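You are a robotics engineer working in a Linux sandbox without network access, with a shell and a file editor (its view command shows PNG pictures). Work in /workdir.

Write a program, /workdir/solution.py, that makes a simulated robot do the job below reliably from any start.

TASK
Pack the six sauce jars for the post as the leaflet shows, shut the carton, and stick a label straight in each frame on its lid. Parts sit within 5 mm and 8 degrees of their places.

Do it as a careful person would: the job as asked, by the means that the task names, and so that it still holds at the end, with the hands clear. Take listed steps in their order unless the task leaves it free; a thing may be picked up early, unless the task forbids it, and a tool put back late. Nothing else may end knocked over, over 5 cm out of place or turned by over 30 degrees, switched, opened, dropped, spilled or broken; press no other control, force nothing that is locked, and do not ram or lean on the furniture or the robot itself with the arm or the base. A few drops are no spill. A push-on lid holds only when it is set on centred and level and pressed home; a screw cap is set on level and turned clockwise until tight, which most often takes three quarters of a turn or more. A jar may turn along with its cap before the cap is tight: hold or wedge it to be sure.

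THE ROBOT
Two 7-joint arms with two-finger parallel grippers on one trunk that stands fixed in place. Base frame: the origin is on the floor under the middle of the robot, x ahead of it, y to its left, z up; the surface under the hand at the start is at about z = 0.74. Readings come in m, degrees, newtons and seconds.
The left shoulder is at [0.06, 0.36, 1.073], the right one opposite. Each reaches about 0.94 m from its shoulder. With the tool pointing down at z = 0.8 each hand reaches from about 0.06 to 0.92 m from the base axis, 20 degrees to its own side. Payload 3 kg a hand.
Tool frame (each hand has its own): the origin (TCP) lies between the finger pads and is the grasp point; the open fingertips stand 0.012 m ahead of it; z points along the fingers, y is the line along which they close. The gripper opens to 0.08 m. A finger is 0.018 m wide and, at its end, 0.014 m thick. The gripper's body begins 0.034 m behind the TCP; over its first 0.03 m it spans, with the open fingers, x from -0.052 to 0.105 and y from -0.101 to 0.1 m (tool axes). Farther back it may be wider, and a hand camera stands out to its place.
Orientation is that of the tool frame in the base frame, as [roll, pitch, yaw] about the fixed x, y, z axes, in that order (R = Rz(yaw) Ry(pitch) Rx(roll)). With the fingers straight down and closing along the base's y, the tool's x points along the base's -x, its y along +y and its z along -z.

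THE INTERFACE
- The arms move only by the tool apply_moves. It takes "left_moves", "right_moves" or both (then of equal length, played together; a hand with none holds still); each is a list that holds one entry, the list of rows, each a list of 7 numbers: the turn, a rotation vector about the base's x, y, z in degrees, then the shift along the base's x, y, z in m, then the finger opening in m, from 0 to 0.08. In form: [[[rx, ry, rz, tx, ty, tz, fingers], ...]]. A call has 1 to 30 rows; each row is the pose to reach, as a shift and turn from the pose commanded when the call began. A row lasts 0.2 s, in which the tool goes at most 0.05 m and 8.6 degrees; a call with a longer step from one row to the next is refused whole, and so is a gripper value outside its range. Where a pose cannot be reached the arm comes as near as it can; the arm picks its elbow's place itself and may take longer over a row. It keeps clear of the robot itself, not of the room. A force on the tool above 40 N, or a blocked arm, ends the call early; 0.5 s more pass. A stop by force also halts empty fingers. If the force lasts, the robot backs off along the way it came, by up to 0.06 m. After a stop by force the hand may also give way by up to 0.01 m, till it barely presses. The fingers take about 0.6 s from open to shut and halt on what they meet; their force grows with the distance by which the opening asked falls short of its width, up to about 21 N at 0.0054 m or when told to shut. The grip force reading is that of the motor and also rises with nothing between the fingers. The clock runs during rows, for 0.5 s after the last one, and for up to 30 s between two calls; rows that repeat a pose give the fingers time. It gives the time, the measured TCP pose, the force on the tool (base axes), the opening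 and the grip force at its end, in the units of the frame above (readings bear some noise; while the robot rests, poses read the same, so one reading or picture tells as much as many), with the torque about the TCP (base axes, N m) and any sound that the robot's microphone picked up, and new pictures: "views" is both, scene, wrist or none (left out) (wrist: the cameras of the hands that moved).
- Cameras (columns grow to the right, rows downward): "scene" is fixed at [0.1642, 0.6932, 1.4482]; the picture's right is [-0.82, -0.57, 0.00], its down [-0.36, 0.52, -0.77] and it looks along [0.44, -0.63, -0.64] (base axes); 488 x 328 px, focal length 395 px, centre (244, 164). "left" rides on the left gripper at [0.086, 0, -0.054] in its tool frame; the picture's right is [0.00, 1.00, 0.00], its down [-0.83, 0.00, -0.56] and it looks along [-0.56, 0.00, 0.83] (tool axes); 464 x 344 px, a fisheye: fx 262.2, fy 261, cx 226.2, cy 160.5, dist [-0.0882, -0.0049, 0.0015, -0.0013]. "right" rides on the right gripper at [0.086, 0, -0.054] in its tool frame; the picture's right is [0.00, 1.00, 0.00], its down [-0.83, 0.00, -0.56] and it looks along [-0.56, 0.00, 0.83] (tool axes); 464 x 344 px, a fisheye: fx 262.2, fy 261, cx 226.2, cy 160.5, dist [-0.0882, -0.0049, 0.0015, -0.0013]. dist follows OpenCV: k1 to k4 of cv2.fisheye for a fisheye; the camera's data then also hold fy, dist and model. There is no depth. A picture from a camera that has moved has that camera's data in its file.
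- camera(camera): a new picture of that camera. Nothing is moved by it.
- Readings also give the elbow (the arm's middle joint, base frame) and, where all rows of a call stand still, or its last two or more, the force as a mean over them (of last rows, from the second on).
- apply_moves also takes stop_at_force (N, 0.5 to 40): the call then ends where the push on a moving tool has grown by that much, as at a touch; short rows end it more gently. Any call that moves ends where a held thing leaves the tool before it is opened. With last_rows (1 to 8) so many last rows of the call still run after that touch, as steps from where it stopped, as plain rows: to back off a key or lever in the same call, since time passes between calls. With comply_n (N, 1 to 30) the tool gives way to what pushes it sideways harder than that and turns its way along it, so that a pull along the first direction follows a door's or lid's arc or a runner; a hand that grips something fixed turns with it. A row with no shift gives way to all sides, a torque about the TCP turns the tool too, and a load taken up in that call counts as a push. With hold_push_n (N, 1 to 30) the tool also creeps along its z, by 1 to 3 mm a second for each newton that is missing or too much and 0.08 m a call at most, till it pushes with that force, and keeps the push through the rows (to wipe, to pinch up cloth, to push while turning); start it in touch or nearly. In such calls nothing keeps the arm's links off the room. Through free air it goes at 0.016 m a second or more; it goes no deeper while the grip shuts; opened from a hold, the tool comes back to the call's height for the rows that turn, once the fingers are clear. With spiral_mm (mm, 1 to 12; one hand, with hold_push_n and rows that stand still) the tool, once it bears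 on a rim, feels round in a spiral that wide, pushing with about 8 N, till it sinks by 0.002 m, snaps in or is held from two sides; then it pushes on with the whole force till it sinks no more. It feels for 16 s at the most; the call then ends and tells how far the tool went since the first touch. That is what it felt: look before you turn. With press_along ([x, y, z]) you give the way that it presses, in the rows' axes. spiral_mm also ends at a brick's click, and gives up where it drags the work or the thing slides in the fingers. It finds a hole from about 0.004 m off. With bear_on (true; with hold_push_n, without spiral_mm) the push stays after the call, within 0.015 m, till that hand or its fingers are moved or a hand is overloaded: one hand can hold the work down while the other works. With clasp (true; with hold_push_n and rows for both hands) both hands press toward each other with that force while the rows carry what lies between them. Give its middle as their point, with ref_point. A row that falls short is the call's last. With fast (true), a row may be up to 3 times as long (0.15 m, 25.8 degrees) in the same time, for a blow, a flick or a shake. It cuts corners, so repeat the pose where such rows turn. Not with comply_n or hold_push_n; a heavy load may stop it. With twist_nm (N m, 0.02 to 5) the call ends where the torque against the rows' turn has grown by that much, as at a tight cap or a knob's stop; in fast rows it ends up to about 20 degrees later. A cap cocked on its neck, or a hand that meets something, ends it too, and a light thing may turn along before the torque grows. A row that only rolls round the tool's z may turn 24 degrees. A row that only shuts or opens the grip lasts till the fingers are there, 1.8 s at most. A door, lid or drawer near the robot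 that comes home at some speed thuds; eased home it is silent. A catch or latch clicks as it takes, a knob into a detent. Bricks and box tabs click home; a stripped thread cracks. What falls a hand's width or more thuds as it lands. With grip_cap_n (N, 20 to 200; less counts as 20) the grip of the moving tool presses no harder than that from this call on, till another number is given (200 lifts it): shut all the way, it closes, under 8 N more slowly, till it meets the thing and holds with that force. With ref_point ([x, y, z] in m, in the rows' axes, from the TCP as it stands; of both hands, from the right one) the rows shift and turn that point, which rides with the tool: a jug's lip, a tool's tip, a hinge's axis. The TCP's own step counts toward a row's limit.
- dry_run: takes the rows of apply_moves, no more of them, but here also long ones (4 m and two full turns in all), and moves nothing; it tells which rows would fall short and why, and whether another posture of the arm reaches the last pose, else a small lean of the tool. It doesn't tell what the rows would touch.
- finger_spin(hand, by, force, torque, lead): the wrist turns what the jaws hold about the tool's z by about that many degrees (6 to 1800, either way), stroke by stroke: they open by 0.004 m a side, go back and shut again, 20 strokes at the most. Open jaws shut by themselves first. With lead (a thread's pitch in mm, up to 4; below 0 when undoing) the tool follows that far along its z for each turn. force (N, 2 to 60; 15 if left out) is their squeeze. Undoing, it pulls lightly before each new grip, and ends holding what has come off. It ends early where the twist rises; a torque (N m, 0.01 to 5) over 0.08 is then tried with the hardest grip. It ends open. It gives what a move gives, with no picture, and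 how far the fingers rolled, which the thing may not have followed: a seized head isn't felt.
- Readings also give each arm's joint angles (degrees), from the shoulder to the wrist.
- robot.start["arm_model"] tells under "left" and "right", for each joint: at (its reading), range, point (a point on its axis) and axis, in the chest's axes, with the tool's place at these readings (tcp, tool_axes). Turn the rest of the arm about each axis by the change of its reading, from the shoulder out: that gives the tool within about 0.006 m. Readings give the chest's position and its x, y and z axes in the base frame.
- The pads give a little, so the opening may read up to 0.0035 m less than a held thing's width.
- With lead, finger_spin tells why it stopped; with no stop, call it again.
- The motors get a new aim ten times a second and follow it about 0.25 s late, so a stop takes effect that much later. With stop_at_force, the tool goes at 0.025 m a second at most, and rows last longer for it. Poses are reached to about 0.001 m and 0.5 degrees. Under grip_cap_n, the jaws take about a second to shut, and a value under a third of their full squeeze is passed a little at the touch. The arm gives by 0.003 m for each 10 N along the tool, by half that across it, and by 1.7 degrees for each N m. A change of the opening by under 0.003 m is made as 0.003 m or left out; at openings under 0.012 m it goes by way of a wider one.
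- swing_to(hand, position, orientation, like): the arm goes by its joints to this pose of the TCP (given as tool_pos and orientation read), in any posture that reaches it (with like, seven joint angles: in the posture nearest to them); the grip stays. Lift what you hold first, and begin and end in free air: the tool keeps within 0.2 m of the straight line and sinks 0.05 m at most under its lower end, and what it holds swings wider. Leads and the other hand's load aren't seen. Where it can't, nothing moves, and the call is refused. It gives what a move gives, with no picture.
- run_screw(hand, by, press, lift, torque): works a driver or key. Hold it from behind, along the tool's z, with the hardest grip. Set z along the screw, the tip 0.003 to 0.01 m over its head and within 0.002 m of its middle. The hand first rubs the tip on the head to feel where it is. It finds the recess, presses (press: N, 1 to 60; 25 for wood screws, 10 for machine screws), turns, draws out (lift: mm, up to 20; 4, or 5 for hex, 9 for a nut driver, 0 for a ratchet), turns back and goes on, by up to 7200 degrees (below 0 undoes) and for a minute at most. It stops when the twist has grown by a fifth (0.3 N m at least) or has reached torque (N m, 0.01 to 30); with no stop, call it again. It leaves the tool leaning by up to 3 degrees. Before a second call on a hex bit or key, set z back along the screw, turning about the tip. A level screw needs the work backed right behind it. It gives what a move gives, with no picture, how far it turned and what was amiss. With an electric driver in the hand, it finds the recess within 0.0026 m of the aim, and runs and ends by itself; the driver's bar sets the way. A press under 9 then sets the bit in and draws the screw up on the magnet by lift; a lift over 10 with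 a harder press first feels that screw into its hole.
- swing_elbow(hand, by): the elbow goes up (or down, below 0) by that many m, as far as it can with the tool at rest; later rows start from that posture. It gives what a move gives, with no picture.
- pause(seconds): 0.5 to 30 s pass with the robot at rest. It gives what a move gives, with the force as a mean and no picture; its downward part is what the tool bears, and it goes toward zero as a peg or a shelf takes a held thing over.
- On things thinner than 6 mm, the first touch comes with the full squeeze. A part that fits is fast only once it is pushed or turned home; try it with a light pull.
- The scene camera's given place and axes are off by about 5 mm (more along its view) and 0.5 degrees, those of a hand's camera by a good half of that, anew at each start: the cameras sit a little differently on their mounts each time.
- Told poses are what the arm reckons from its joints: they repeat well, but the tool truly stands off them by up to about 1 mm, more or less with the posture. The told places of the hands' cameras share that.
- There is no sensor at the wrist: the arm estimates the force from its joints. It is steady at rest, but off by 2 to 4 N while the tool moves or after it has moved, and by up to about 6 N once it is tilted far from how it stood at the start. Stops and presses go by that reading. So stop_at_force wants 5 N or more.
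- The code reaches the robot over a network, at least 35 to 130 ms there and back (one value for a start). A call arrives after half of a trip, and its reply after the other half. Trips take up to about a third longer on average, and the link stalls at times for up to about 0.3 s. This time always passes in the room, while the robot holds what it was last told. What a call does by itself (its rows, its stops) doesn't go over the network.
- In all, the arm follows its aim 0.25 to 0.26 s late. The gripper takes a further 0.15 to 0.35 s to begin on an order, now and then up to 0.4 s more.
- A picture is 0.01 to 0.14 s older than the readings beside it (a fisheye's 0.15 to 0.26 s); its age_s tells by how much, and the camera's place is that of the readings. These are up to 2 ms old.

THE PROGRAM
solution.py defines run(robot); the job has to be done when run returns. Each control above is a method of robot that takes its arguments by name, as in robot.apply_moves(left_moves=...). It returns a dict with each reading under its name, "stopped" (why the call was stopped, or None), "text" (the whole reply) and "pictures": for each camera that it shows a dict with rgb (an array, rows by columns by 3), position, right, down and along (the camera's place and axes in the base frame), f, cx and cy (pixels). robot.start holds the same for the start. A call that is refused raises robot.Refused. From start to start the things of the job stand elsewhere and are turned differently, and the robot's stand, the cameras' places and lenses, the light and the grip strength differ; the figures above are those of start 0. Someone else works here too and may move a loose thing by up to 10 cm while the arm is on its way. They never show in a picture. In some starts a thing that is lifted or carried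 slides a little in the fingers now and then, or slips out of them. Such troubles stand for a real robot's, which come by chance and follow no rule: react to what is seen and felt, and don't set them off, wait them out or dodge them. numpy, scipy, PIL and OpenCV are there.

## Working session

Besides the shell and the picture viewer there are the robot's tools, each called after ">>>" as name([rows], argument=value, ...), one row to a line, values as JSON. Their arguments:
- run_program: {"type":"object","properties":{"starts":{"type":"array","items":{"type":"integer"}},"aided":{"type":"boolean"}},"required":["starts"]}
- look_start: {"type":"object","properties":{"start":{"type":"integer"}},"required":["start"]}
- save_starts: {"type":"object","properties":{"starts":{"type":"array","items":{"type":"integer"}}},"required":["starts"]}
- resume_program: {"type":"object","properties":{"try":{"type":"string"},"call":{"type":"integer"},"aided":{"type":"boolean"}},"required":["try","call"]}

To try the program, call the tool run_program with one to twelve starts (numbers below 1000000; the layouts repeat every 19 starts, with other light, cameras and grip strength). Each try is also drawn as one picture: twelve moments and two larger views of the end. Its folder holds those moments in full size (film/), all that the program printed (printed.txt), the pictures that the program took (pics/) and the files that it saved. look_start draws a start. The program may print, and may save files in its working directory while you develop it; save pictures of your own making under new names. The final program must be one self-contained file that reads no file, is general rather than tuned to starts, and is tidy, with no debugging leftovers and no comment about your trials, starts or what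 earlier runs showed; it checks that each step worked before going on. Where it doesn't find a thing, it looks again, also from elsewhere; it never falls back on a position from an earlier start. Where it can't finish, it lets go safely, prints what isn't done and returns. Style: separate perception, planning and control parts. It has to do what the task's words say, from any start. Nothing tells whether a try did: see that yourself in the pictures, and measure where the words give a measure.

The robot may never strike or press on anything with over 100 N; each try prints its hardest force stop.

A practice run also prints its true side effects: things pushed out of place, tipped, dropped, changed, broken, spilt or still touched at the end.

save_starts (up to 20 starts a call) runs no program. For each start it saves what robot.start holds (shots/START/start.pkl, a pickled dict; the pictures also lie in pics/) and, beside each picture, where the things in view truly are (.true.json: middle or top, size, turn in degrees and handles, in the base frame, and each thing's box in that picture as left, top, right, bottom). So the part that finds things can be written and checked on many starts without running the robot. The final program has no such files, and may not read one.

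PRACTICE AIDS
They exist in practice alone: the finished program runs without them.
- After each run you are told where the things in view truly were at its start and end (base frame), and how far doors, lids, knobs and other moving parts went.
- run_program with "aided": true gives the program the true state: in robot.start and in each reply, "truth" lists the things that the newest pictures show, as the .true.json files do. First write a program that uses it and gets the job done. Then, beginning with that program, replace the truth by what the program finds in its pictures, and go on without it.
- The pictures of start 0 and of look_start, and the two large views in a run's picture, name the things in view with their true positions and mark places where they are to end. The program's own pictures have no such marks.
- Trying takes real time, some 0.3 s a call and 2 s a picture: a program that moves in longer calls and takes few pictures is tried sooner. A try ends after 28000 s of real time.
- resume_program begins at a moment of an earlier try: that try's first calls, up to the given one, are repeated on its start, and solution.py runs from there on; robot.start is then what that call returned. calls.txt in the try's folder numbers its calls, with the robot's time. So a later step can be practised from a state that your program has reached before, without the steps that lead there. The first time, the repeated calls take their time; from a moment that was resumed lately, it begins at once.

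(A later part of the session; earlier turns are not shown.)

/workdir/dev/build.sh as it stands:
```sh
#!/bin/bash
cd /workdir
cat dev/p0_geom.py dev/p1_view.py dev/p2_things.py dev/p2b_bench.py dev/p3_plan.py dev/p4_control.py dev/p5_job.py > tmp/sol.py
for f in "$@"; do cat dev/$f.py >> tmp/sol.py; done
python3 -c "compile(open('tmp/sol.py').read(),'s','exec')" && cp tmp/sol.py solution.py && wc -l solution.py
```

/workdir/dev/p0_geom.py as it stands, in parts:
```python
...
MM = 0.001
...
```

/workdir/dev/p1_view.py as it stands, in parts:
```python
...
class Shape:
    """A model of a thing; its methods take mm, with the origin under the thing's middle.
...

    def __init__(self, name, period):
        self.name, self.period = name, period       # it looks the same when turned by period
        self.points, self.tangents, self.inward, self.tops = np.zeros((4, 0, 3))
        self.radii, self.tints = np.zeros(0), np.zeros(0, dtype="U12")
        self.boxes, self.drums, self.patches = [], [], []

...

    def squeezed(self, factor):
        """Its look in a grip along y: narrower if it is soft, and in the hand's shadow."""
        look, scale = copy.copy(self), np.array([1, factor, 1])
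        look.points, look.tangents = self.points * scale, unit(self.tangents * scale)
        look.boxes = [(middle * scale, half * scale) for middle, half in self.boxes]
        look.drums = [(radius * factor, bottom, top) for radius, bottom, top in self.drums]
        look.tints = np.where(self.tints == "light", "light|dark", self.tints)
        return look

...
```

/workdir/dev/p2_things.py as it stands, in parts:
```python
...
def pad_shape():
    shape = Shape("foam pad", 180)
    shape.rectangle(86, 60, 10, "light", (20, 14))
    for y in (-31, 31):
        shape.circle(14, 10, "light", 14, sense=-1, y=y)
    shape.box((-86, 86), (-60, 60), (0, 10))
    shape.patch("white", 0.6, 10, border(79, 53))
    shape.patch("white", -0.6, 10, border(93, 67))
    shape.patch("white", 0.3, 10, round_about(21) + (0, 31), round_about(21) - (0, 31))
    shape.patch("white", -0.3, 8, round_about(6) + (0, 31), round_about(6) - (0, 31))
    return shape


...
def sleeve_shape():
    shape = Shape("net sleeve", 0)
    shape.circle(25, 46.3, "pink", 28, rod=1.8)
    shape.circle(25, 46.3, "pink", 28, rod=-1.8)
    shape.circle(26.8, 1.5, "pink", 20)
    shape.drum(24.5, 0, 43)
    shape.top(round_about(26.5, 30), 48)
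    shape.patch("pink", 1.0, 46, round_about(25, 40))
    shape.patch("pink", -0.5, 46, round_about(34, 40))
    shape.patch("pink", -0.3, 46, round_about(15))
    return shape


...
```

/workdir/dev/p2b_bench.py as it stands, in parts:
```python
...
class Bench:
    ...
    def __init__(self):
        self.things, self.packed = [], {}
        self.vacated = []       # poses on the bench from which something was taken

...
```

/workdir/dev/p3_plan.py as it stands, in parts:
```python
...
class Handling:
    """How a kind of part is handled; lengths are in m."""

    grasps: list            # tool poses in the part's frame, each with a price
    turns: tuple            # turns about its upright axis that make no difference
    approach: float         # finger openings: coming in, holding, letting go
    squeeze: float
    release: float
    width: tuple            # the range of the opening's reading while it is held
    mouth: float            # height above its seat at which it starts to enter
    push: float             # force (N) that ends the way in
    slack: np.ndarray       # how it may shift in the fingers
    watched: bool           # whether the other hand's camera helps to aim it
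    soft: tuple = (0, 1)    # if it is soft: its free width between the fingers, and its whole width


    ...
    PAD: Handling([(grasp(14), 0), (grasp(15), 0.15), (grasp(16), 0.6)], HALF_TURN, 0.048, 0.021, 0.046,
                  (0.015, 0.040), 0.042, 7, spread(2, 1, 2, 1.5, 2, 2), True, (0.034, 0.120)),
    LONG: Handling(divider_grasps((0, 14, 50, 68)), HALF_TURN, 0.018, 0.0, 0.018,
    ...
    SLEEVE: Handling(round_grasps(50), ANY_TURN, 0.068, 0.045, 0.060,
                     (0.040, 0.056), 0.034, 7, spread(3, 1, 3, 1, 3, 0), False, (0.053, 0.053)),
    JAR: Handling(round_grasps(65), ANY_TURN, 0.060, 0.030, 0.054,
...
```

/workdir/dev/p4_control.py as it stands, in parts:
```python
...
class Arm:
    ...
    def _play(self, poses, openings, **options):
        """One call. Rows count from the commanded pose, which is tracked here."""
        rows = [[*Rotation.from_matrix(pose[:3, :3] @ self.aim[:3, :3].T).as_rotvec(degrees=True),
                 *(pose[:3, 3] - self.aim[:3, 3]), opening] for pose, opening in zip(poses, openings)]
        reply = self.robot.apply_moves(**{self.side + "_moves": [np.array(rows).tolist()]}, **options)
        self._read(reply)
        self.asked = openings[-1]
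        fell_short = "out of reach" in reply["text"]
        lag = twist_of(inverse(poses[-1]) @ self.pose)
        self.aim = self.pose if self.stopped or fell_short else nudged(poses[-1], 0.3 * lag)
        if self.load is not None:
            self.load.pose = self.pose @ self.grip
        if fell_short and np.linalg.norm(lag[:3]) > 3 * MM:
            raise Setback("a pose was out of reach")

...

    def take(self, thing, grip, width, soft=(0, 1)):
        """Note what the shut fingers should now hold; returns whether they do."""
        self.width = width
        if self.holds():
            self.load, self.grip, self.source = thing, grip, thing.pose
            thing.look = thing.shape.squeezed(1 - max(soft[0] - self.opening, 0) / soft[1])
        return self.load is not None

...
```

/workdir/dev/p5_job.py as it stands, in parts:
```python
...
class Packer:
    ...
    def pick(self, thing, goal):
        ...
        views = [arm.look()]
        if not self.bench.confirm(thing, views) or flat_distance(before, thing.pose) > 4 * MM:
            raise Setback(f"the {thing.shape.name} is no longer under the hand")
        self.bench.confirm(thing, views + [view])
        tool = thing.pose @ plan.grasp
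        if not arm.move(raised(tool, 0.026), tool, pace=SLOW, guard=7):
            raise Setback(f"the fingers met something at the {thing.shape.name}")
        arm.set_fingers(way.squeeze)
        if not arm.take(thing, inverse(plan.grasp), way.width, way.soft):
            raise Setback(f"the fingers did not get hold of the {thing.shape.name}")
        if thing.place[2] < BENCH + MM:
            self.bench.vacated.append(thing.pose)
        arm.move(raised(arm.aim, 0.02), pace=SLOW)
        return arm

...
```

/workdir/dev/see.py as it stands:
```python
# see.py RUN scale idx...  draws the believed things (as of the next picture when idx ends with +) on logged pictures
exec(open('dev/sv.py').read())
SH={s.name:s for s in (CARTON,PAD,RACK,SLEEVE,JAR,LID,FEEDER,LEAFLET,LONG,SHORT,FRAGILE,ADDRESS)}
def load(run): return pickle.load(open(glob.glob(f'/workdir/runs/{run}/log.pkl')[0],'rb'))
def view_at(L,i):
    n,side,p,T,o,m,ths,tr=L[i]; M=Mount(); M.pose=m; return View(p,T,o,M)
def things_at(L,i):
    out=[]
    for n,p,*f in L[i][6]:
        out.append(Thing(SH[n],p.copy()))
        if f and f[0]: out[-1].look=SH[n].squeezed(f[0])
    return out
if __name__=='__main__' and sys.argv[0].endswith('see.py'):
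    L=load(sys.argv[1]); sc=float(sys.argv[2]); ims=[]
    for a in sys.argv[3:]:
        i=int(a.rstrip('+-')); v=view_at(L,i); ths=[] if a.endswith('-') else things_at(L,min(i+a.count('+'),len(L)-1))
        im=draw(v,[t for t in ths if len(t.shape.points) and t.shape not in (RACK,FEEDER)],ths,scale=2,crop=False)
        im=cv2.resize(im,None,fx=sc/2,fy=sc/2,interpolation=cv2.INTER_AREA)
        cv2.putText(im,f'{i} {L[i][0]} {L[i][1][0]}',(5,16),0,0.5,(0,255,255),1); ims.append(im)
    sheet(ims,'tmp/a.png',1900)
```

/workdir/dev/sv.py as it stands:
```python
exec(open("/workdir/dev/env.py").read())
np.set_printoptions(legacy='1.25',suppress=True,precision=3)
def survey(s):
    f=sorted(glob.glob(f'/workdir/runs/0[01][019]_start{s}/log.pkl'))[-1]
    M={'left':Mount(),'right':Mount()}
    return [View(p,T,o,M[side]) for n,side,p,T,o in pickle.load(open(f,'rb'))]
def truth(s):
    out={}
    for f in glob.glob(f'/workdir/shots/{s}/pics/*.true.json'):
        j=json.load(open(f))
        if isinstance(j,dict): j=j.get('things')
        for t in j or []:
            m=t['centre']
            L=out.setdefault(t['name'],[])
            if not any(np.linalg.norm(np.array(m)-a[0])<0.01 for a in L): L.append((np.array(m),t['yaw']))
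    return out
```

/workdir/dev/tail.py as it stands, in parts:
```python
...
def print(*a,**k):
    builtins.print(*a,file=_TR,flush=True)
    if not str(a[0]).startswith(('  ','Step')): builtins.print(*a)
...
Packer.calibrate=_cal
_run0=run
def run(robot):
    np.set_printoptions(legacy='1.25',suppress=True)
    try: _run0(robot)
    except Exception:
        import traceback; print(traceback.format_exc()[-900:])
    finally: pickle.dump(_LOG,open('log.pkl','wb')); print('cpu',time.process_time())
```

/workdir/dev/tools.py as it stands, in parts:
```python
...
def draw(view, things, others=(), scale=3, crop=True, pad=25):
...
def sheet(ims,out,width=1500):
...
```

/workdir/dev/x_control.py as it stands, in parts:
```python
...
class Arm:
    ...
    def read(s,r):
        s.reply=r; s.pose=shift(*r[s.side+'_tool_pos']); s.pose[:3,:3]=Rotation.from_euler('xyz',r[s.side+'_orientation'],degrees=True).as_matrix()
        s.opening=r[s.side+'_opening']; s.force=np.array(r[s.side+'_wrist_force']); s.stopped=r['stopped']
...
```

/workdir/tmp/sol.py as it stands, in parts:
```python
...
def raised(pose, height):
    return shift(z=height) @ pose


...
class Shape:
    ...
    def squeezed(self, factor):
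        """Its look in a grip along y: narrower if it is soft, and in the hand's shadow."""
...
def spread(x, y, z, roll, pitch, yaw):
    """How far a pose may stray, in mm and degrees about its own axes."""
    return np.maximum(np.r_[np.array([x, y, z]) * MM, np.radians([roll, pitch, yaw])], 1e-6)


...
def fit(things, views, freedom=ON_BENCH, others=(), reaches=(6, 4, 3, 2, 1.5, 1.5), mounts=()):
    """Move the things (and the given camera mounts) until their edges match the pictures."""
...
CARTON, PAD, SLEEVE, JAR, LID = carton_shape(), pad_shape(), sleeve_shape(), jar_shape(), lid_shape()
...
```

View /workdir/tmp/a.png

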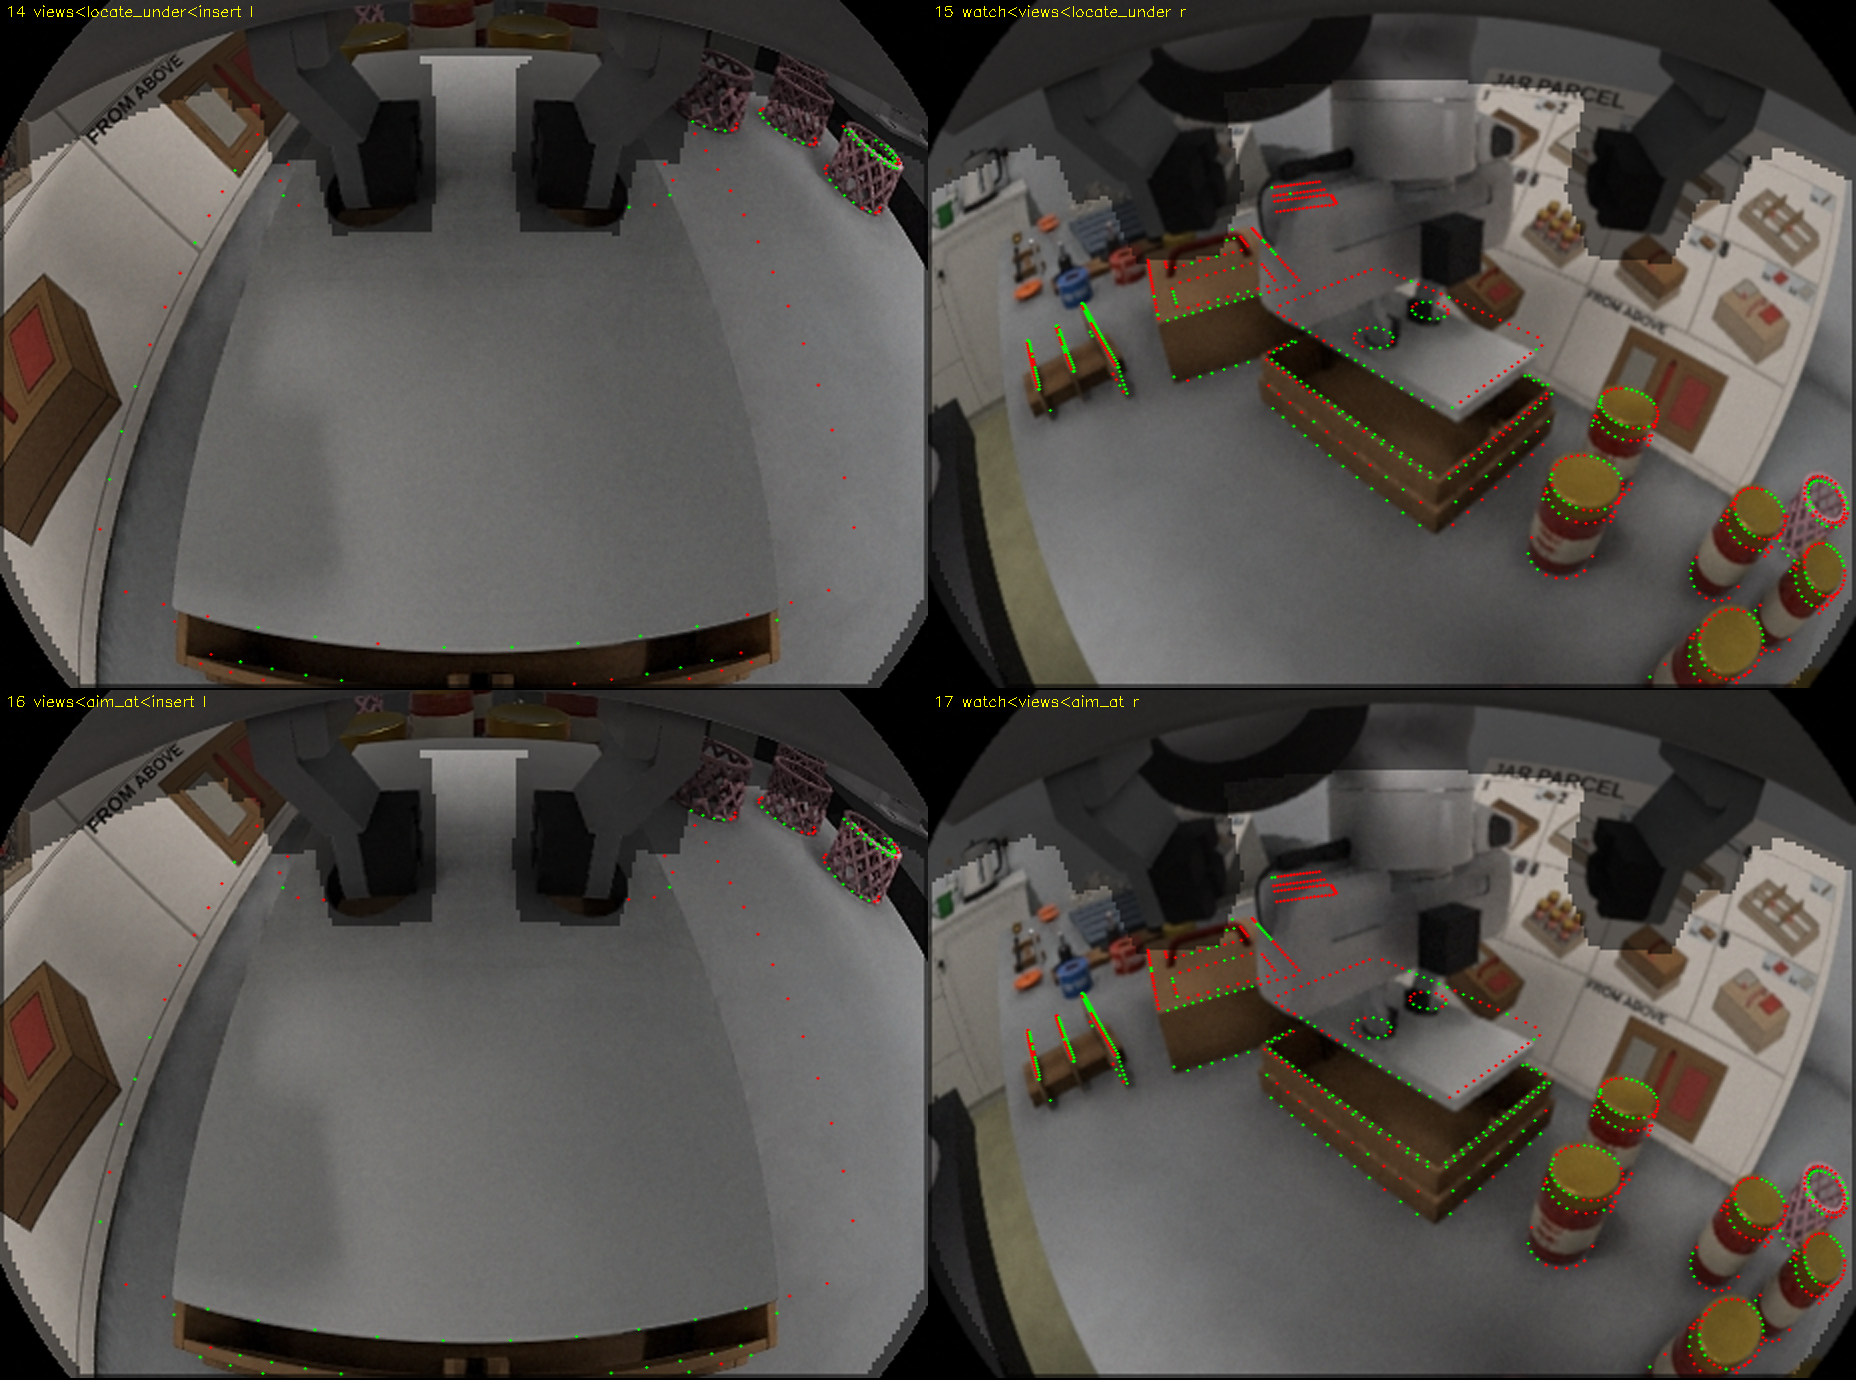

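```bash
cd /workdir; for s in 0 1 5 13; do echo == $s; grep -E "refit_held foam|set_fingers<pick" runs/014_start$s/trace.txt | cut -c1-190 | head -4; done; cat > tmp/q.py <<'EOF'
exec(open('dev/see.py').read())
for run in ('014_start5','014_start0','013_start5'):
    L=load(run)
    for i in range(12,min(len(L),20)):
        tr=L[i][7]
        for t in tr or []:
            if t['name']=='foam pad' and (i in(13,14,16)): print(run,i,L[i][0],np.round(L[i][3][:3,3],4),t)
EOF
python3 tmp/q.py
```

```text
== 0
  #33 t69.1 l move_fingers<set_fingers<pick n2 [455.1 18.3 754.2 | -179.8 0.0 79.8] e[-0.2, -0.2, 0.2] F[-0.6, 0.2, 0.3] op0.0267 gf11.3 el[0.24, 0.21, 1.3] 
    refit_held foam pad -> None sup 0.50/100 [654.3 -0.4 817.5 | 0.2 -0.1 -90.5] moved [0.0 0.0 0.0 | 0.0 0.0 0.0] TRUE-est [-0.3, -0.6, 0.5] yaw -0.5
    refit_held foam pad -> None sup 0.51/100 [654.2 -0.5 818.3 | 0.1 -0.1 -90.0] moved [0.0 0.0 0.0 | 0.0 0.0 0.0] TRUE-est [-1.2, -0.5, -0.3] yaw -0.0
    refit_held foam pad -> None sup 0.46/99 [654.4 -0.5 818.0 | 0.1 -0.1 -90.5] moved [0.0 0.0 0.0 | 0.0 0.0 0.0] TRUE-est [-0.4, -0.5, -0.0] yaw -0.5
== 1
  #33 t68.7 l move_fingers<set_fingers<pick n2 [472.1 -18.2 754.9 | 179.9 -0.1 99.7] e[-0.1, 0.2, -0.1] F[0.2, -0.9, 0.7] op0.0228 gf9.4 el[0.26, 0.21, 1.28] 
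    refit_held foam pad -> None sup 0.54/89 [664.0 -10.8 818.0 | 0.1 0.0 -1.3] moved [0.0 0.0 0.0 | 0.0 0.0 0.0] TRUE-est [-1.0, -0.2, -0.0] yaw 0.3
    refit_held foam pad -> None sup 0.54/89 [665.8 -11.0 817.7 | 0.1 0.0 -1.3] moved [0.0 0.0 0.0 | 0.0 0.0 0.0] TRUE-est [-0.8, -0.0, 0.3] yaw 0.3
    refit_held foam pad -> None sup 0.53/91 [664.9 -11.2 818.3 | -0.1 0.1 -1.0] moved [0.0 0.0 0.0 | 0.0 0.0 0.0] TRUE-est [-0.9, 0.2, -0.3] yaw -0.0
== 5
  #33 t72.3 l move_fingers<set_fingers<pick n2 [402.8 77.5 755.5 | 179.9 -0.2 85.3] e[-0.0, -0.0, 0.3] F[-0.2, 0.0, 1.1] op0.0227 gf12.5 el[0.23, 0.24, 1.33] 
    refit_held foam pad -> None sup 0.48/102 [559.8 106.1 817.9 | -0.3 -0.1 -88.7] moved [0.0 0.0 0.0 | 0.0 0.0 0.0] TRUE-est [0.2, -0.1, -4.9] yaw -0.3
    refit_held foam pad -> None sup 0.49/102 [560.1 106.1 817.9 | 0.1 0.1 -88.7] moved [0.0 0.0 0.0 | 0.0 0.0 0.0] TRUE-est [-0.1, -0.1, -4.9] yaw -0.3
    refit_held foam pad -> None sup 0.48/101 [559.6 106.5 818.0 | 0.1 0.1 -88.7] moved [0.0 0.0 0.0 | 0.0 0.0 0.0] TRUE-est [0.4, -0.5, -5.0] yaw -0.3
== 13
  #33 t68.4 l move_fingers<set_fingers<pick n2 [427.2 75.3 754.6 | -179.9 -0.1 79.9] e[0.0, -0.1, 0.4] F[2.4, -0.8, 0.3] op0.0241 gf13.4 el[0.24, 0.24, 1.32] 
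    refit_held foam pad -> None sup 0.46/101 [626.0 53.2 817.6 | 0.3 0.2 -94.6] moved [0.0 0.0 0.0 | 0.0 0.0 0.0] TRUE-est [0.1, -0.2, 0.4] yaw -0.4
    refit_held foam pad -> None sup 0.47/100 [625.2 53.3 818.0 | 0.0 -0.2 -94.6] moved [0.0 0.0 0.0 | 0.0 0.0 0.0] TRUE-est [-0.2, -0.3, -0.0] yaw -0.4
    refit_held foam pad -> None sup 0.43/98 [626.5 53.0 818.1 | 0.0 -0.2 -94.6] moved [0.0 0.0 0.0 | 0.0 0.0 0.0] TRUE-est [-0.5, 0.0, -0.1] yaw -0.4
014_start5 13 pick<pack<steps [0.403 0.077 0.782] {'name': 'foam pad', 'centre': [0.403, 0.077, 0.745], 'size': [0.172, 0.12, 0.01], 'yaw': -95.0, 'tilt': 0, 'foot_top_z': [0.74, 0.75]}
014_start5 14 views<locate_under<insert [0.561 0.105 0.833] {'name': 'foam pad', 'centre': [0.56, 0.104, 0.818], 'size': [0.172, 0.12, 0.01], 'yaw': -89.0, 'tilt': 0, 'foot_top_z': [0.812, 0.824]}
014_start5 16 views<aim_at<insert [0.56  0.106 0.833] {'name': 'foam pad', 'centre': [0.56, 0.106, 0.818], 'size': [0.172, 0.12, 0.01], 'yaw': -89.0, 'tilt': 0, 'foot_top_z': [0.812, 0.823]}
014_start0 13 pick<pack<steps [0.456 0.019 0.782] {'name': 'foam pad', 'centre': [0.455, 0.018, 0.745], 'size': [0.172, 0.12, 0.01], 'yaw': -100.0, 'tilt': 0, 'foot_top_z': [0.74, 0.75]}
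014_start0 14 views<locate_under<insert [ 0.653 -0.001  0.832] {'name': 'foam pad', 'centre': [0.652, -0.002, 0.823], 'size': [0.172, 0.12, 0.01], 'yaw': -91.0, 'tilt': 0, 'foot_top_z': [0.817, 0.828]}
014_start0 16 views<aim_at<insert [ 0.654 -0.     0.832] {'name': 'foam pad', 'centre': [0.654, -0.001, 0.823], 'size': [0.172, 0.12, 0.01], 'yaw': -91.0, 'tilt': 0, 'foot_top_z': [0.817, 0.828]}
013_start5 13 pick<pack<steps [0.403 0.078 0.785] {'name': 'foam pad', 'centre': [0.403, 0.077, 0.745], 'size': [0.172, 0.12, 0.01], 'yaw': -95.0, 'tilt': 0, 'foot_top_z': [0.74, 0.75]}
013_start5 14 locate<insert<pack [0.561 0.105 0.836] {'name': 'foam pad', 'centre': [0.561, 0.104, 0.824], 'size': [0.172, 0.12, 0.01], 'yaw': -88.0, 'tilt': 0, 'foot_top_z': [0.818, 0.829]}
013_start5 16 aim_at<insert<pack [ 0.407 -0.054  0.993] {'name': 'foam pad', 'centre': [0.56, 0.106, 0.823], 'size': [0.172, 0.12, 0.01], 'yaw': -88.0, 'tilt': 0, 'foot_top_z': [0.818, 0.829]}
```

```bash
cd /workdir; grep -n "PIC" runs/014_start0/trace.txt | sed -n 13,20p; python3 - <<'EOF'
import sys
sys.argv=['x']
exec(open('dev/see.py').read())
ims=[]
for run in ('014_start0','014_start13'):
    L=load(run)
    for i in (16,17):
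        v=view_at(L,i); ths=things_at(L,i)
        im=draw(v,[t for t in ths if t.shape in (PAD,CARTON)],ths,scale=2,crop=False)
        ims.append(cv2.resize(im,None,fx=0.8,fy=0.8,interpolation=cv2.INTER_AREA))
sheet(ims,'tmp/a.png',1600)
EOF
```

```text
56:  #29 PIC 12 l locate<pick<pack
59:  #31 PIC 13 l pick<pack<steps
67:  #37 PIC 14 l views<locate_under<insert
68:  #38 PIC 15 r watch<views<locate_under
71:  #40 PIC 16 l views<aim_at<insert
72:  #41 PIC 17 r watch<views<aim_at
80:  #46 PIC 18 l views<locate_under<insert
81:  #47 PIC 19 r watch<views<locate_under
```

View /workdir/tmp/a.png

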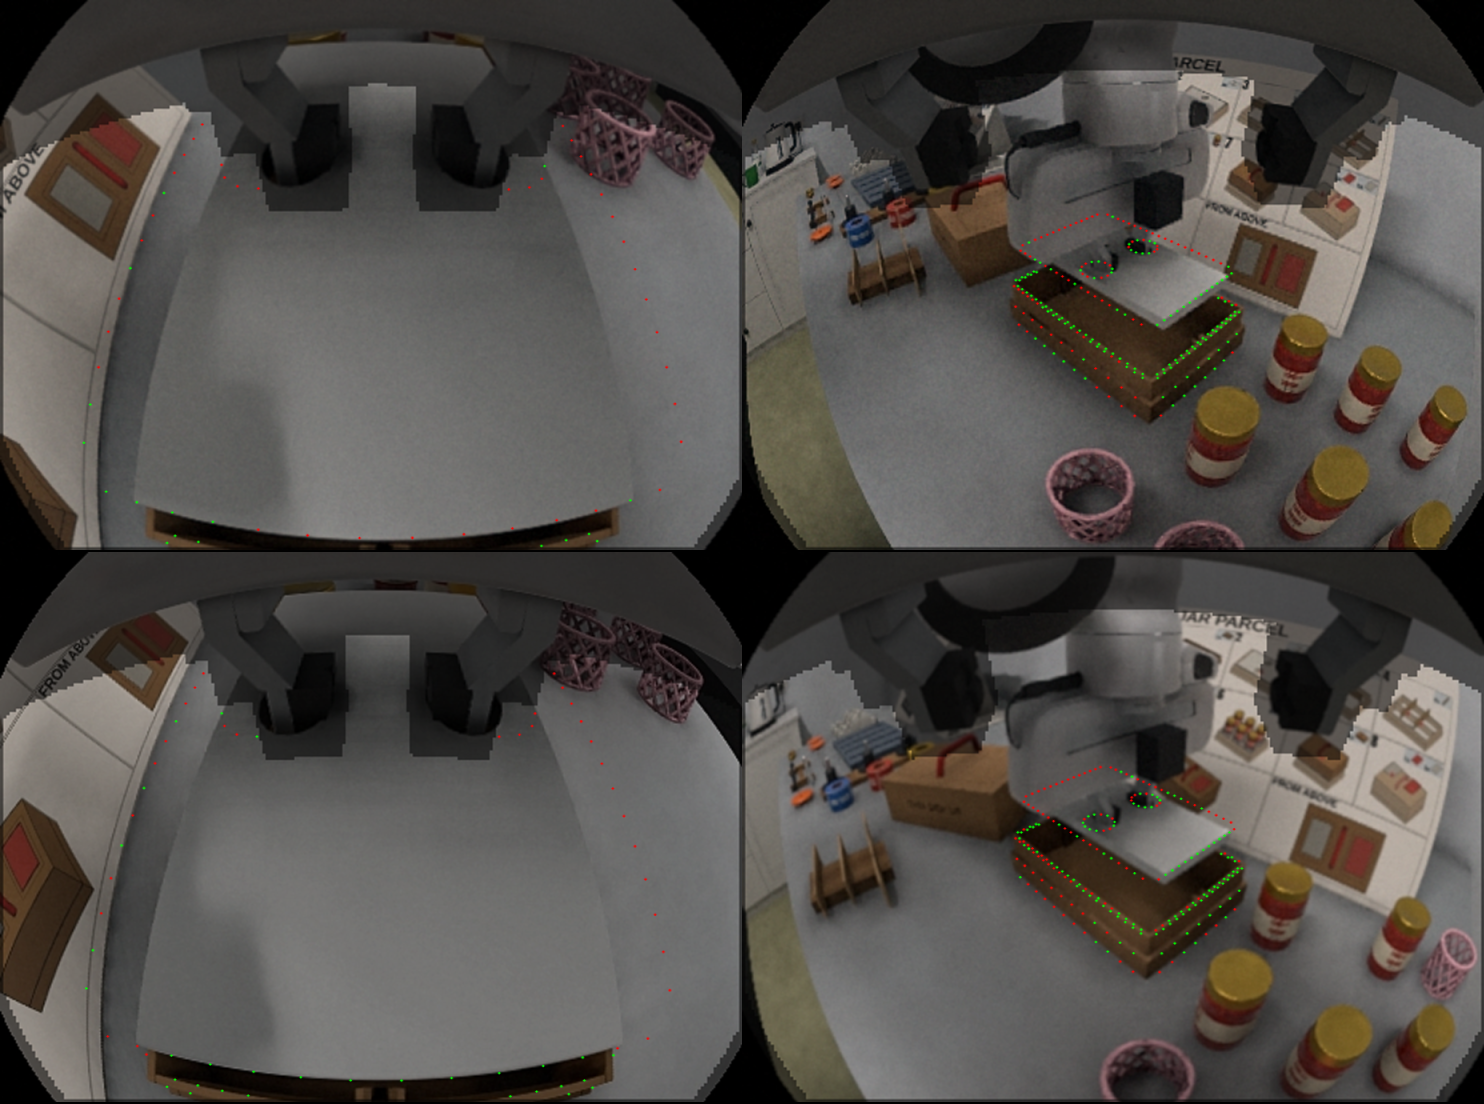

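```bash
cd /workdir; cat > tmp/q.py <<'EOF'
import sys
sys.argv=['x']
exec(open('dev/see.py').read())
for run,idx in (('014_start0',(16,17)),('014_start1',(16,17)),('014_start13',(16,17)),('014_start5',(16,17)),('013_start5',(15,16)),('013_start0',(15,16)),('013_start13',(15,16))):
    L=load(run); out=[]
    if len(L)<=idx[1]: continue
    v=view_at(L,idx[0]); f0=[x[2:] for x in L[idx[0]][6] if x[0]=='foam pad'][0]
    for f in np.arange(0.66,1.01,0.02):
        ths=things_at(L,idx[0]); pad=[t for t in ths if t.shape is PAD][0]; pad.look=PAD.squeezed(f)
        if run=='014_start5': pad.pose=raised(pad.pose,-0.005)
        fit([pad],[v],spread(1,.5,.1,.1,.5,1),reaches=(3,2,1.5)); out.append(round(pad.support,2))
    print(run,L[idx[0]][0],L[idx[0]][4],f0,dict(zip(np.arange(0.66,1.01,0.02).round(2).tolist(),out)))
EOF
python3 tmp/q.py
```

```text
014_start0 views<aim_at<insert 0.0235 (0.9391666666666667,) {0.66: 0.41, 0.68: 0.68, 0.7: 0.91, 0.72: 0.53, 0.74: 0.38, 0.76: 0.34, 0.78: 0.36, 0.8: 0.38, 0.82: 0.39, 0.84: 0.39, 0.86: 0.41, 0.88: 0.41, 0.9: 0.36, 0.92: 0.44, 0.94: 0.42, 0.96: 0.43, 0.98: 0.41, 1.0: 0.38}
014_start1 views<aim_at<insert 0.0228 (0.9066666666666666,) {0.66: 0.47, 0.68: 0.85, 0.7: 0.67, 0.72: 0.41, 0.74: 0.38, 0.76: 0.43, 0.78: 0.45, 0.8: 0.44, 0.82: 0.42, 0.84: 0.44, 0.86: 0.44, 0.88: 0.49, 0.9: 0.47, 0.92: 0.54, 0.94: 0.51, 0.96: 0.36, 0.98: 0.44, 1.0: 0.4}
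014_start13 views<aim_at<insert 0.0231 (0.9175,) {0.66: 0.41, 0.68: 0.74, 0.7: 0.71, 0.72: 0.41, 0.74: 0.41, 0.76: 0.34, 0.78: 0.33, 0.8: 0.3, 0.82: 0.32, 0.84: 0.41, 0.86: 0.36, 0.88: 0.36, 0.9: 0.4, 0.92: 0.42, 0.94: 0.43, 0.96: 0.4, 0.98: 0.39, 1.0: 0.31}
014_start5 views<aim_at<insert 0.0231 (0.9058333333333333,) {0.66: 0.37, 0.68: 0.53, 0.7: 0.95, 0.72: 0.35, 0.74: 0.34, 0.76: 0.39, 0.78: 0.28, 0.8: 0.41, 0.82: 0.37, 0.84: 0.37, 0.86: 0.4, 0.88: 0.33, 0.9: 0.38, 0.92: 0.38, 0.94: 0.43, 0.96: 0.31, 0.98: 0.33, 1.0: 0.31}
013_start5 aim_at<insert<pack 0.0251 () {0.66: 0.42, 0.68: 0.39, 0.7: 0.39, 0.72: 0.41, 0.74: 0.52, 0.76: 0.92, 0.78: 0.44, 0.8: 0.41, 0.82: 0.49, 0.84: 0.43, 0.86: 0.5, 0.88: 0.34, 0.9: 0.38, 0.92: 0.32, 0.94: 0.3, 0.96: 0.29, 0.98: 0.27, 1.0: 0.35}
013_start0 view_of<locate<insert 0.0254 () {0.66: 0.44, 0.68: 0.47, 0.7: 0.41, 0.72: 0.47, 0.74: 0.69, 0.76: 0.95, 0.78: 0.54, 0.8: 0.52, 0.82: 0.64, 0.84: 0.56, 0.86: 0.5, 0.88: 0.57, 0.9: 0.55, 0.92: 0.52, 0.94: 0.46, 0.96: 0.44, 0.98: 0.53, 1.0: 0.54}
013_start13 view_of<locate<insert 0.0252 () {0.66: 0.41, 0.68: 0.32, 0.7: 0.29, 0.72: 0.32, 0.74: 0.53, 0.76: 0.98, 0.78: 0.41, 0.8: 0.38, 0.82: 0.47, 0.84: 0.39, 0.86: 0.3, 0.88: 0.3, 0.9: 0.32, 0.92: 0.5, 0.94: 0.34, 0.96: 0.29, 0.98: 0.24, 1.0: 0.28}
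```

```bash
cd /workdir; cat > dev/ed.py <<'EOF'
def sub(f,a,b,n=1):
    s=open(f).read(); assert s.count(a)>=1,(f,a)
    if n==1: assert s.count(a)==1,(f,a,s.count(a))
    open(f,'w').write(s.replace(a,b))
G='dev/p0_geom.py'; V='dev/p1_view.py'; T='dev/p2_things.py'; B='dev/p2b_bench.py'; P='dev/p3_plan.py'; C='dev/p4_control.py'; J='dev/p5_job.py'
EOF
python3 - <<'EOF'
exec(open('dev/ed.py').read())
sub(P,"""    soft: tuple = (0, 1)    # if it is soft: its free width between the fingers, and its whole width
""","")
sub(P,"True, (0.034, 0.120)),","True),")
sub(P,"False, (0.053, 0.053)),","False),")
sub(V,"""    def __init__(self, name, period):
        self.name, self.period = name, period       # it looks the same when turned by period
""","""    def __init__(self, name, period, soft_width=None):
        self.name, self.period = name, period       # it looks the same when turned by period
        self.soft_width = soft_width                # its free width between the fingers, if it gives
""")
sub(V,"""    def squeezed(self, factor):
        \"\"\"Its look in a grip along y: narrower if it is soft, and in the hand's shadow.\"\"\"
""","""    def squeezed(self, opening):
        \"\"\"Its look in a grip along y: narrower if it is soft, and in the hand's shadow.\"\"\"
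        factor = min(opening / (self.soft_width * MM), 1.0) if self.soft_width else 1.0
""")
sub(T,'Shape("foam pad", 180)','Shape("foam pad", 180, soft_width=33.3)')
sub(T,'Shape("net sleeve", 0)','Shape("net sleeve", 0, soft_width=53)')
sub(C,"grip, width, soft=(0, 1)):","grip, width):")
sub(C,"""            thing.look = thing.shape.squeezed(1 - max(soft[0] - self.opening, 0) / soft[1])
""","")
sub(C,"""            self.load.pose = self.pose @ self.grip
""","""            self.load.pose, self.load.look = self.pose @ self.grip, self.load.shape.squeezed(self.opening)
""")
sub(J,"way.width, way.soft):","way.width):")
sub('dev/see.py',"SH[n].squeezed(f[0])","SH[n].squeezed(f[0]*(SH[n].soft_width or 1)*MM)")
EOF
dev/build.sh tail; cat runs/014_start0/calls.txt | sed -n 36,44p | cut -c1-150
```

```text
1645 solution.py
36 77.9 s apply_moves
37 78.0 s camera
38 78.1 s camera
39 79.3 s apply_moves
40 79.4 s camera
41 79.5 s camera
42 83.2 s apply_moves
43 86.5 s apply_moves
44 88.3 s apply_moves
```

```bash
cd /workdir; python3 - <<'EOF'
exec(open('dev/ed.py').read())
sub('dev/tail.py',"_run0=run\n","""def _state(P):
    th=P.bench.things
    return dict(things=[(t.shape.name,t.pose) for t in th],packed={th.index(t):o for t,o in P.bench.packed.items()},vacated=P.bench.vacated,
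                arms={s:(a.mount.pose,a.aim,a.asked) for s,a in P.arms.items()},busy=P.busy.side)
_STATES={}
def _mark(name):
    f=getattr(Packer,name)
    def g(self,*a,**k):
        _STATES[_T.get('n',0)]=(name,a[0].name,_state(self)); print(f"  STATE after call {_T.get('n',0)}: {name} {a[0].name}")
        return f(self,*a,**k)
    setattr(Packer,name,g)
_mark('pack'); _mark('stick')
_run0=run
""")
sub('dev/tail.py',"pickle.dump(_LOG,open('log.pkl','wb'));","pickle.dump(_LOG,open('log.pkl','wb')); pickle.dump(_STATES,open('states.pkl','wb'));")
EOF
dev/build.sh tail
```

```text
1657 solution.py
```

>>> run_program(starts=[0,1,5,13], aided=true)

```text
start 0: the program ran to its end; ended at 114 s after 66 calls; force stops 0; side effects: none; picture: runs/015_start0/film.png
truly, at the start (base frame, m): jar carton middle [0.654, -0.001, 0.763], turned -90.0 degrees; foam pad middle [0.455, 0.018, 0.745], turned -100.0 degrees; long divider middle [0.535, 0.299, 0.764], turned -101.0 degrees; short divider middle [0.493, 0.307, 0.764], turned -101.0 degrees; short divider middle [0.452, 0.315, 0.764], turned -101.0 degrees; net sleeve middle [0.396, -0.159, 0.764], turned 85.0 degrees; sauce jar middle [0.586, -0.164, 0.775], turned -130.0 degrees; net sleeve middle [0.418, -0.246, 0.764], turned 107.0 degrees; sauce jar middle [0.59, -0.252, 0.775], turned -111.0 degrees; net sleeve middle [0.418, -0.33, 0.764], turned 124.0 degrees; sauce jar middle [0.586, -0.343, 0.775], turned -97.0 degrees; net sleeve middle [0.497, -0.129, 0.764], turned 118.0 degrees; sauce jar middle [0.698, -0.167, 0.775], turned -67.0 degrees; net sleeve middle [0.501, -0.212, 0.764], turned 170.0 degrees; sauce jar middle [0.708, -0.243, 0.775], turned -36.0 degrees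; net sleeve middle [0.516, -0.337, 0.764], turned -172.0 degrees
truly, at the end (base frame, m): jar carton middle [0.665, -0.001, 0.763], turned -90.0 degrees; foam pad middle [0.663, -0.002, 0.749], turned -90.0 degrees; long divider middle [0.535, 0.299, 0.764], turned -101.0 degrees; short divider middle [0.493, 0.307, 0.764], turned -101.0 degrees; short divider middle [0.452, 0.315, 0.764], turned -101.0 degrees; net sleeve middle [0.396, -0.159, 0.764], turned 85.0 degrees; sauce jar middle [0.586, -0.164, 0.775], turned -130.0 degrees; net sleeve middle [0.418, -0.246, 0.764], turned 107.0 degrees; sauce jar middle [0.59, -0.252, 0.775], turned -111.0 degrees; net sleeve middle [0.418, -0.33, 0.764], turned 124.0 degrees; sauce jar middle [0.586, -0.343, 0.775], turned -97.0 degrees; net sleeve middle [0.497, -0.129, 0.764], turned 118.0 degrees; sauce jar middle [0.698, -0.167, 0.775], turned -67.0 degrees; net sleeve middle [0.501, -0.212, 0.764], turned 170.0 degrees; sauce jar middle [0.708, -0.243, 0.775], turned -36.0 degrees; net sleeve middle [0.516, -0.337, 0.764], turned -172.0 degrees
Not done: the foam pad and what follows, as the foam pad does not sit in its place.
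cpu 13.366672704

start 1: the program ran to its end; ended at 407 s after 242 calls; force stops 0; side effects: none; picture: runs/015_start1/film.png
truly, at the start (base frame, m): jar carton middle [0.665, -0.011, 0.763], turned -1.0 degrees; foam pad middle [0.472, -0.018, 0.745], turned 100.0 degrees; long divider middle [0.555, 0.204, 0.764], turned -87.0 degrees; short divider middle [0.513, 0.202, 0.764], turned -87.0 degrees; short divider middle [0.471, 0.2, 0.764], turned -87.0 degrees; net sleeve middle [0.477, -0.163, 0.764], turned 79.0 degrees; sauce jar middle [0.648, -0.286, 0.775], turned -92.0 degrees; net sleeve middle [0.446, -0.24, 0.764], turned -178.0 degrees; sauce jar middle [0.752, -0.244, 0.775], turned 94.0 degrees; net sleeve middle [0.464, -0.327, 0.764], turned 129.0 degrees; sauce jar middle [0.656, -0.366, 0.775], turned -43.0 degrees; net sleeve middle [0.737, -0.135, 0.764], turned 167.0 degrees; sauce jar middle [0.651, -0.212, 0.775], turned 140.0 degrees; net sleeve middle [0.568, -0.251, 0.764], turned 180.0 degrees; sauce jar middle [0.867, -0.311, 0.775], turned 71.0 degrees; net sleeve middle [0.548, -0.339, 0.764], turned 172.0 degrees
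truly, at the end (base frame, m): jar carton middle [0.665, -0.013, 0.763], turned -2.0 degrees; foam pad middle [0.666, -0.014, 0.749], turned 178.0 degrees; long divider middle [0.665, -0.013, 0.771], turned -2.0 degrees; short divider middle [0.697, -0.015, 0.771], turned -92.0 degrees; short divider middle [0.634, -0.012, 0.771], turned -92.0 degrees; net sleeve middle [0.476, -0.16, 0.764], turned 79.0 degrees; sauce jar middle [0.648, -0.286, 0.775], turned -92.0 degrees; net sleeve middle [0.446, -0.24, 0.764], turned -178.0 degrees; sauce jar middle [0.752, -0.244, 0.775], turned 94.0 degrees; net sleeve middle [0.464, -0.327, 0.764], turned 129.0 degrees; sauce jar middle [0.656, -0.366, 0.775], turned -43.0 degrees; net sleeve middle [0.728, -0.046, 0.778], turned 88.0 degrees; sauce jar middle [0.651, -0.212, 0.775], turned 140.0 degrees; net sleeve middle [0.568, -0.251, 0.764], turned 180.0 degrees; sauce jar middle [0.867, -0.311, 0.775], turned 71.0 degrees; net sleeve middle [0.548, -0.339, 0.764], turned 172.0 degrees
Trying again: the net sleeve slipped out of the fingers.
Trying again: the fingers did not get hold of the net sleeve.
Trying again: the net sleeve slipped out of the fingers.
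Trying again: the net sleeve cannot be seen over its place.
Trying again: the net sleeve cannot be seen over its place.
Not done: the net sleeves and what follows, as the net sleeve could not be put in its place.
cpu 60.326082056

start 5: the program ran to its end; ended at 305 s after 179 calls; force stops 0; side effects: none; picture: runs/015_start5/film.png
truly, at the start (base frame, m): jar carton middle [0.56, 0.106, 0.763], turned -89.0 degrees; foam pad middle [0.403, 0.077, 0.745], turned -95.0 degrees; long divider middle [0.385, 0.38, 0.764], turned -90.0 degrees; short divider middle [0.343, 0.38, 0.764], turned -90.0 degrees; short divider middle [0.301, 0.38, 0.764], turned -90.0 degrees; net sleeve middle [0.29, -0.066, 0.764], turned 90.0 degrees; sauce jar middle [0.538, -0.063, 0.775], turned -95.0 degrees; net sleeve middle [0.315, -0.142, 0.764], turned 88.0 degrees; sauce jar middle [0.496, -0.188, 0.775], turned -88.0 degrees; net sleeve middle [0.259, -0.228, 0.764], turned -28.0 degrees; sauce jar middle [0.486, -0.266, 0.775], turned -64.0 degrees; net sleeve middle [0.407, -0.224, 0.764], turned -82.0 degrees; sauce jar middle [0.618, -0.051, 0.775], turned -83.0 degrees; net sleeve middle [0.405, -0.124, 0.764], turned 136.0 degrees; sauce jar middle [0.59, -0.17, 0.775], turned 97.0 degrees; net sleeve middle [0.672, -0.235, 0.764], turned 52.0 degrees
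truly, at the end (base frame, m): jar carton middle [0.56, 0.113, 0.763], turned -89.0 degrees; foam pad middle [0.56, 0.113, 0.749], turned -89.0 degrees; long divider middle [0.384, 0.374, 0.764], turned -90.0 degrees; short divider middle [0.342, 0.38, 0.764], turned -89.0 degrees; short divider middle [0.3, 0.379, 0.764], turned -89.0 degrees; net sleeve middle [0.29, -0.066, 0.764], turned 90.0 degrees; sauce jar middle [0.538, -0.063, 0.775], turned -95.0 degrees; net sleeve middle [0.315, -0.142, 0.764], turned 88.0 degrees; sauce jar middle [0.496, -0.188, 0.775], turned -88.0 degrees; net sleeve middle [0.259, -0.228, 0.764], turned -28.0 degrees; sauce jar middle [0.486, -0.266, 0.775], turned -64.0 degrees; net sleeve middle [0.407, -0.224, 0.764], turned -82.0 degrees; sauce jar middle [0.618, -0.051, 0.775], turned -83.0 degrees; net sleeve middle [0.405, -0.124, 0.764], turned 136.0 degrees; sauce jar middle [0.59, -0.17, 0.775], turned 97.0 degrees; net sleeve middle [0.672, -0.235, 0.764], turned 52.0 degrees
Trying again: the foam pad is no longer under the hand.
Trying again: the long divider cannot be seen over its place.
Trying again: the long divider cannot be seen over its place.
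Trying again: the long divider cannot be seen over its place.
Trying again: the long divider cannot be seen over its place.
Trying again: the long divider cannot be seen over its place.
Not done: the long divider and what follows, as the long divider could not be put in its place.
cpu 31.506644481

start 13: the program ran to its end; ended at 563 s after 386 calls; force stops 0; side effects: none; picture: runs/015_start13/film.png
truly, at the start (base frame, m): jar carton middle [0.626, 0.053, 0.763], turned -95.0 degrees; foam pad middle [0.428, 0.075, 0.745], turned -100.0 degrees; long divider middle [0.44, 0.285, 0.764], turned -100.0 degrees; short divider middle [0.399, 0.292, 0.764], turned -100.0 degrees; short divider middle [0.357, 0.299, 0.764], turned -100.0 degrees; net sleeve middle [0.375, -0.087, 0.764], turned 94.0 degrees; sauce jar middle [0.548, -0.115, 0.775], turned -140.0 degrees; net sleeve middle [0.36, -0.169, 0.764], turned -153.0 degrees; sauce jar middle [0.547, -0.196, 0.775], turned -117.0 degrees; net sleeve middle [0.368, -0.28, 0.764], turned 124.0 degrees; sauce jar middle [0.585, -0.269, 0.775], turned 169.0 degrees; net sleeve middle [0.465, -0.11, 0.764], turned -8.0 degrees; sauce jar middle [0.661, -0.098, 0.775], turned -65.0 degrees; net sleeve middle [0.454, -0.197, 0.764], turned 155.0 degrees; sauce jar middle [0.695, -0.218, 0.775], turned -77.0 degrees; net sleeve middle [0.713, -0.292, 0.764], turned 6.0 degrees
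truly, at the end (base frame, m): jar carton middle [0.627, 0.05, 0.763], turned -94.0 degrees; foam pad middle [0.628, 0.052, 0.749], turned -94.0 degrees; long divider middle [0.365, 0.298, 0.796], turned 170.0 degrees; short divider middle [0.396, 0.292, 0.788], turned -100.0 degrees; short divider middle [0.356, 0.299, 0.764], turned -100.0 degrees; net sleeve middle [0.375, -0.087, 0.764], turned 94.0 degrees; sauce jar middle [0.548, -0.115, 0.775], turned -140.0 degrees; net sleeve middle [0.36, -0.169, 0.764], turned -153.0 degrees; sauce jar middle [0.547, -0.196, 0.775], turned -117.0 degrees; net sleeve middle [0.368, -0.28, 0.764], turned 124.0 degrees; sauce jar middle [0.585, -0.269, 0.775], turned 169.0 degrees; net sleeve middle [0.465, -0.11, 0.764], turned -8.0 degrees; sauce jar middle [0.661, -0.098, 0.775], turned -65.0 degrees; net sleeve middle [0.454, -0.197, 0.764], turned 155.0 degrees; sauce jar middle [0.695, -0.218, 0.775], turned -77.0 degrees; net sleeve middle [0.713, -0.292, 0.764], turned 6.0 degrees
Trying again: a pose was out of reach.
Trying again: a pose was out of reach.
Trying again: the short divider does not go in.
Trying again: the short divider does not go in.
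Trying again: the short divider does not go in.
Trying again: the short divider does not go in.
Trying again: the short divider does not go in.
Not done: the short dividers and what follows, as the short divider could not be put in its place.
cpu 94.575917189
```

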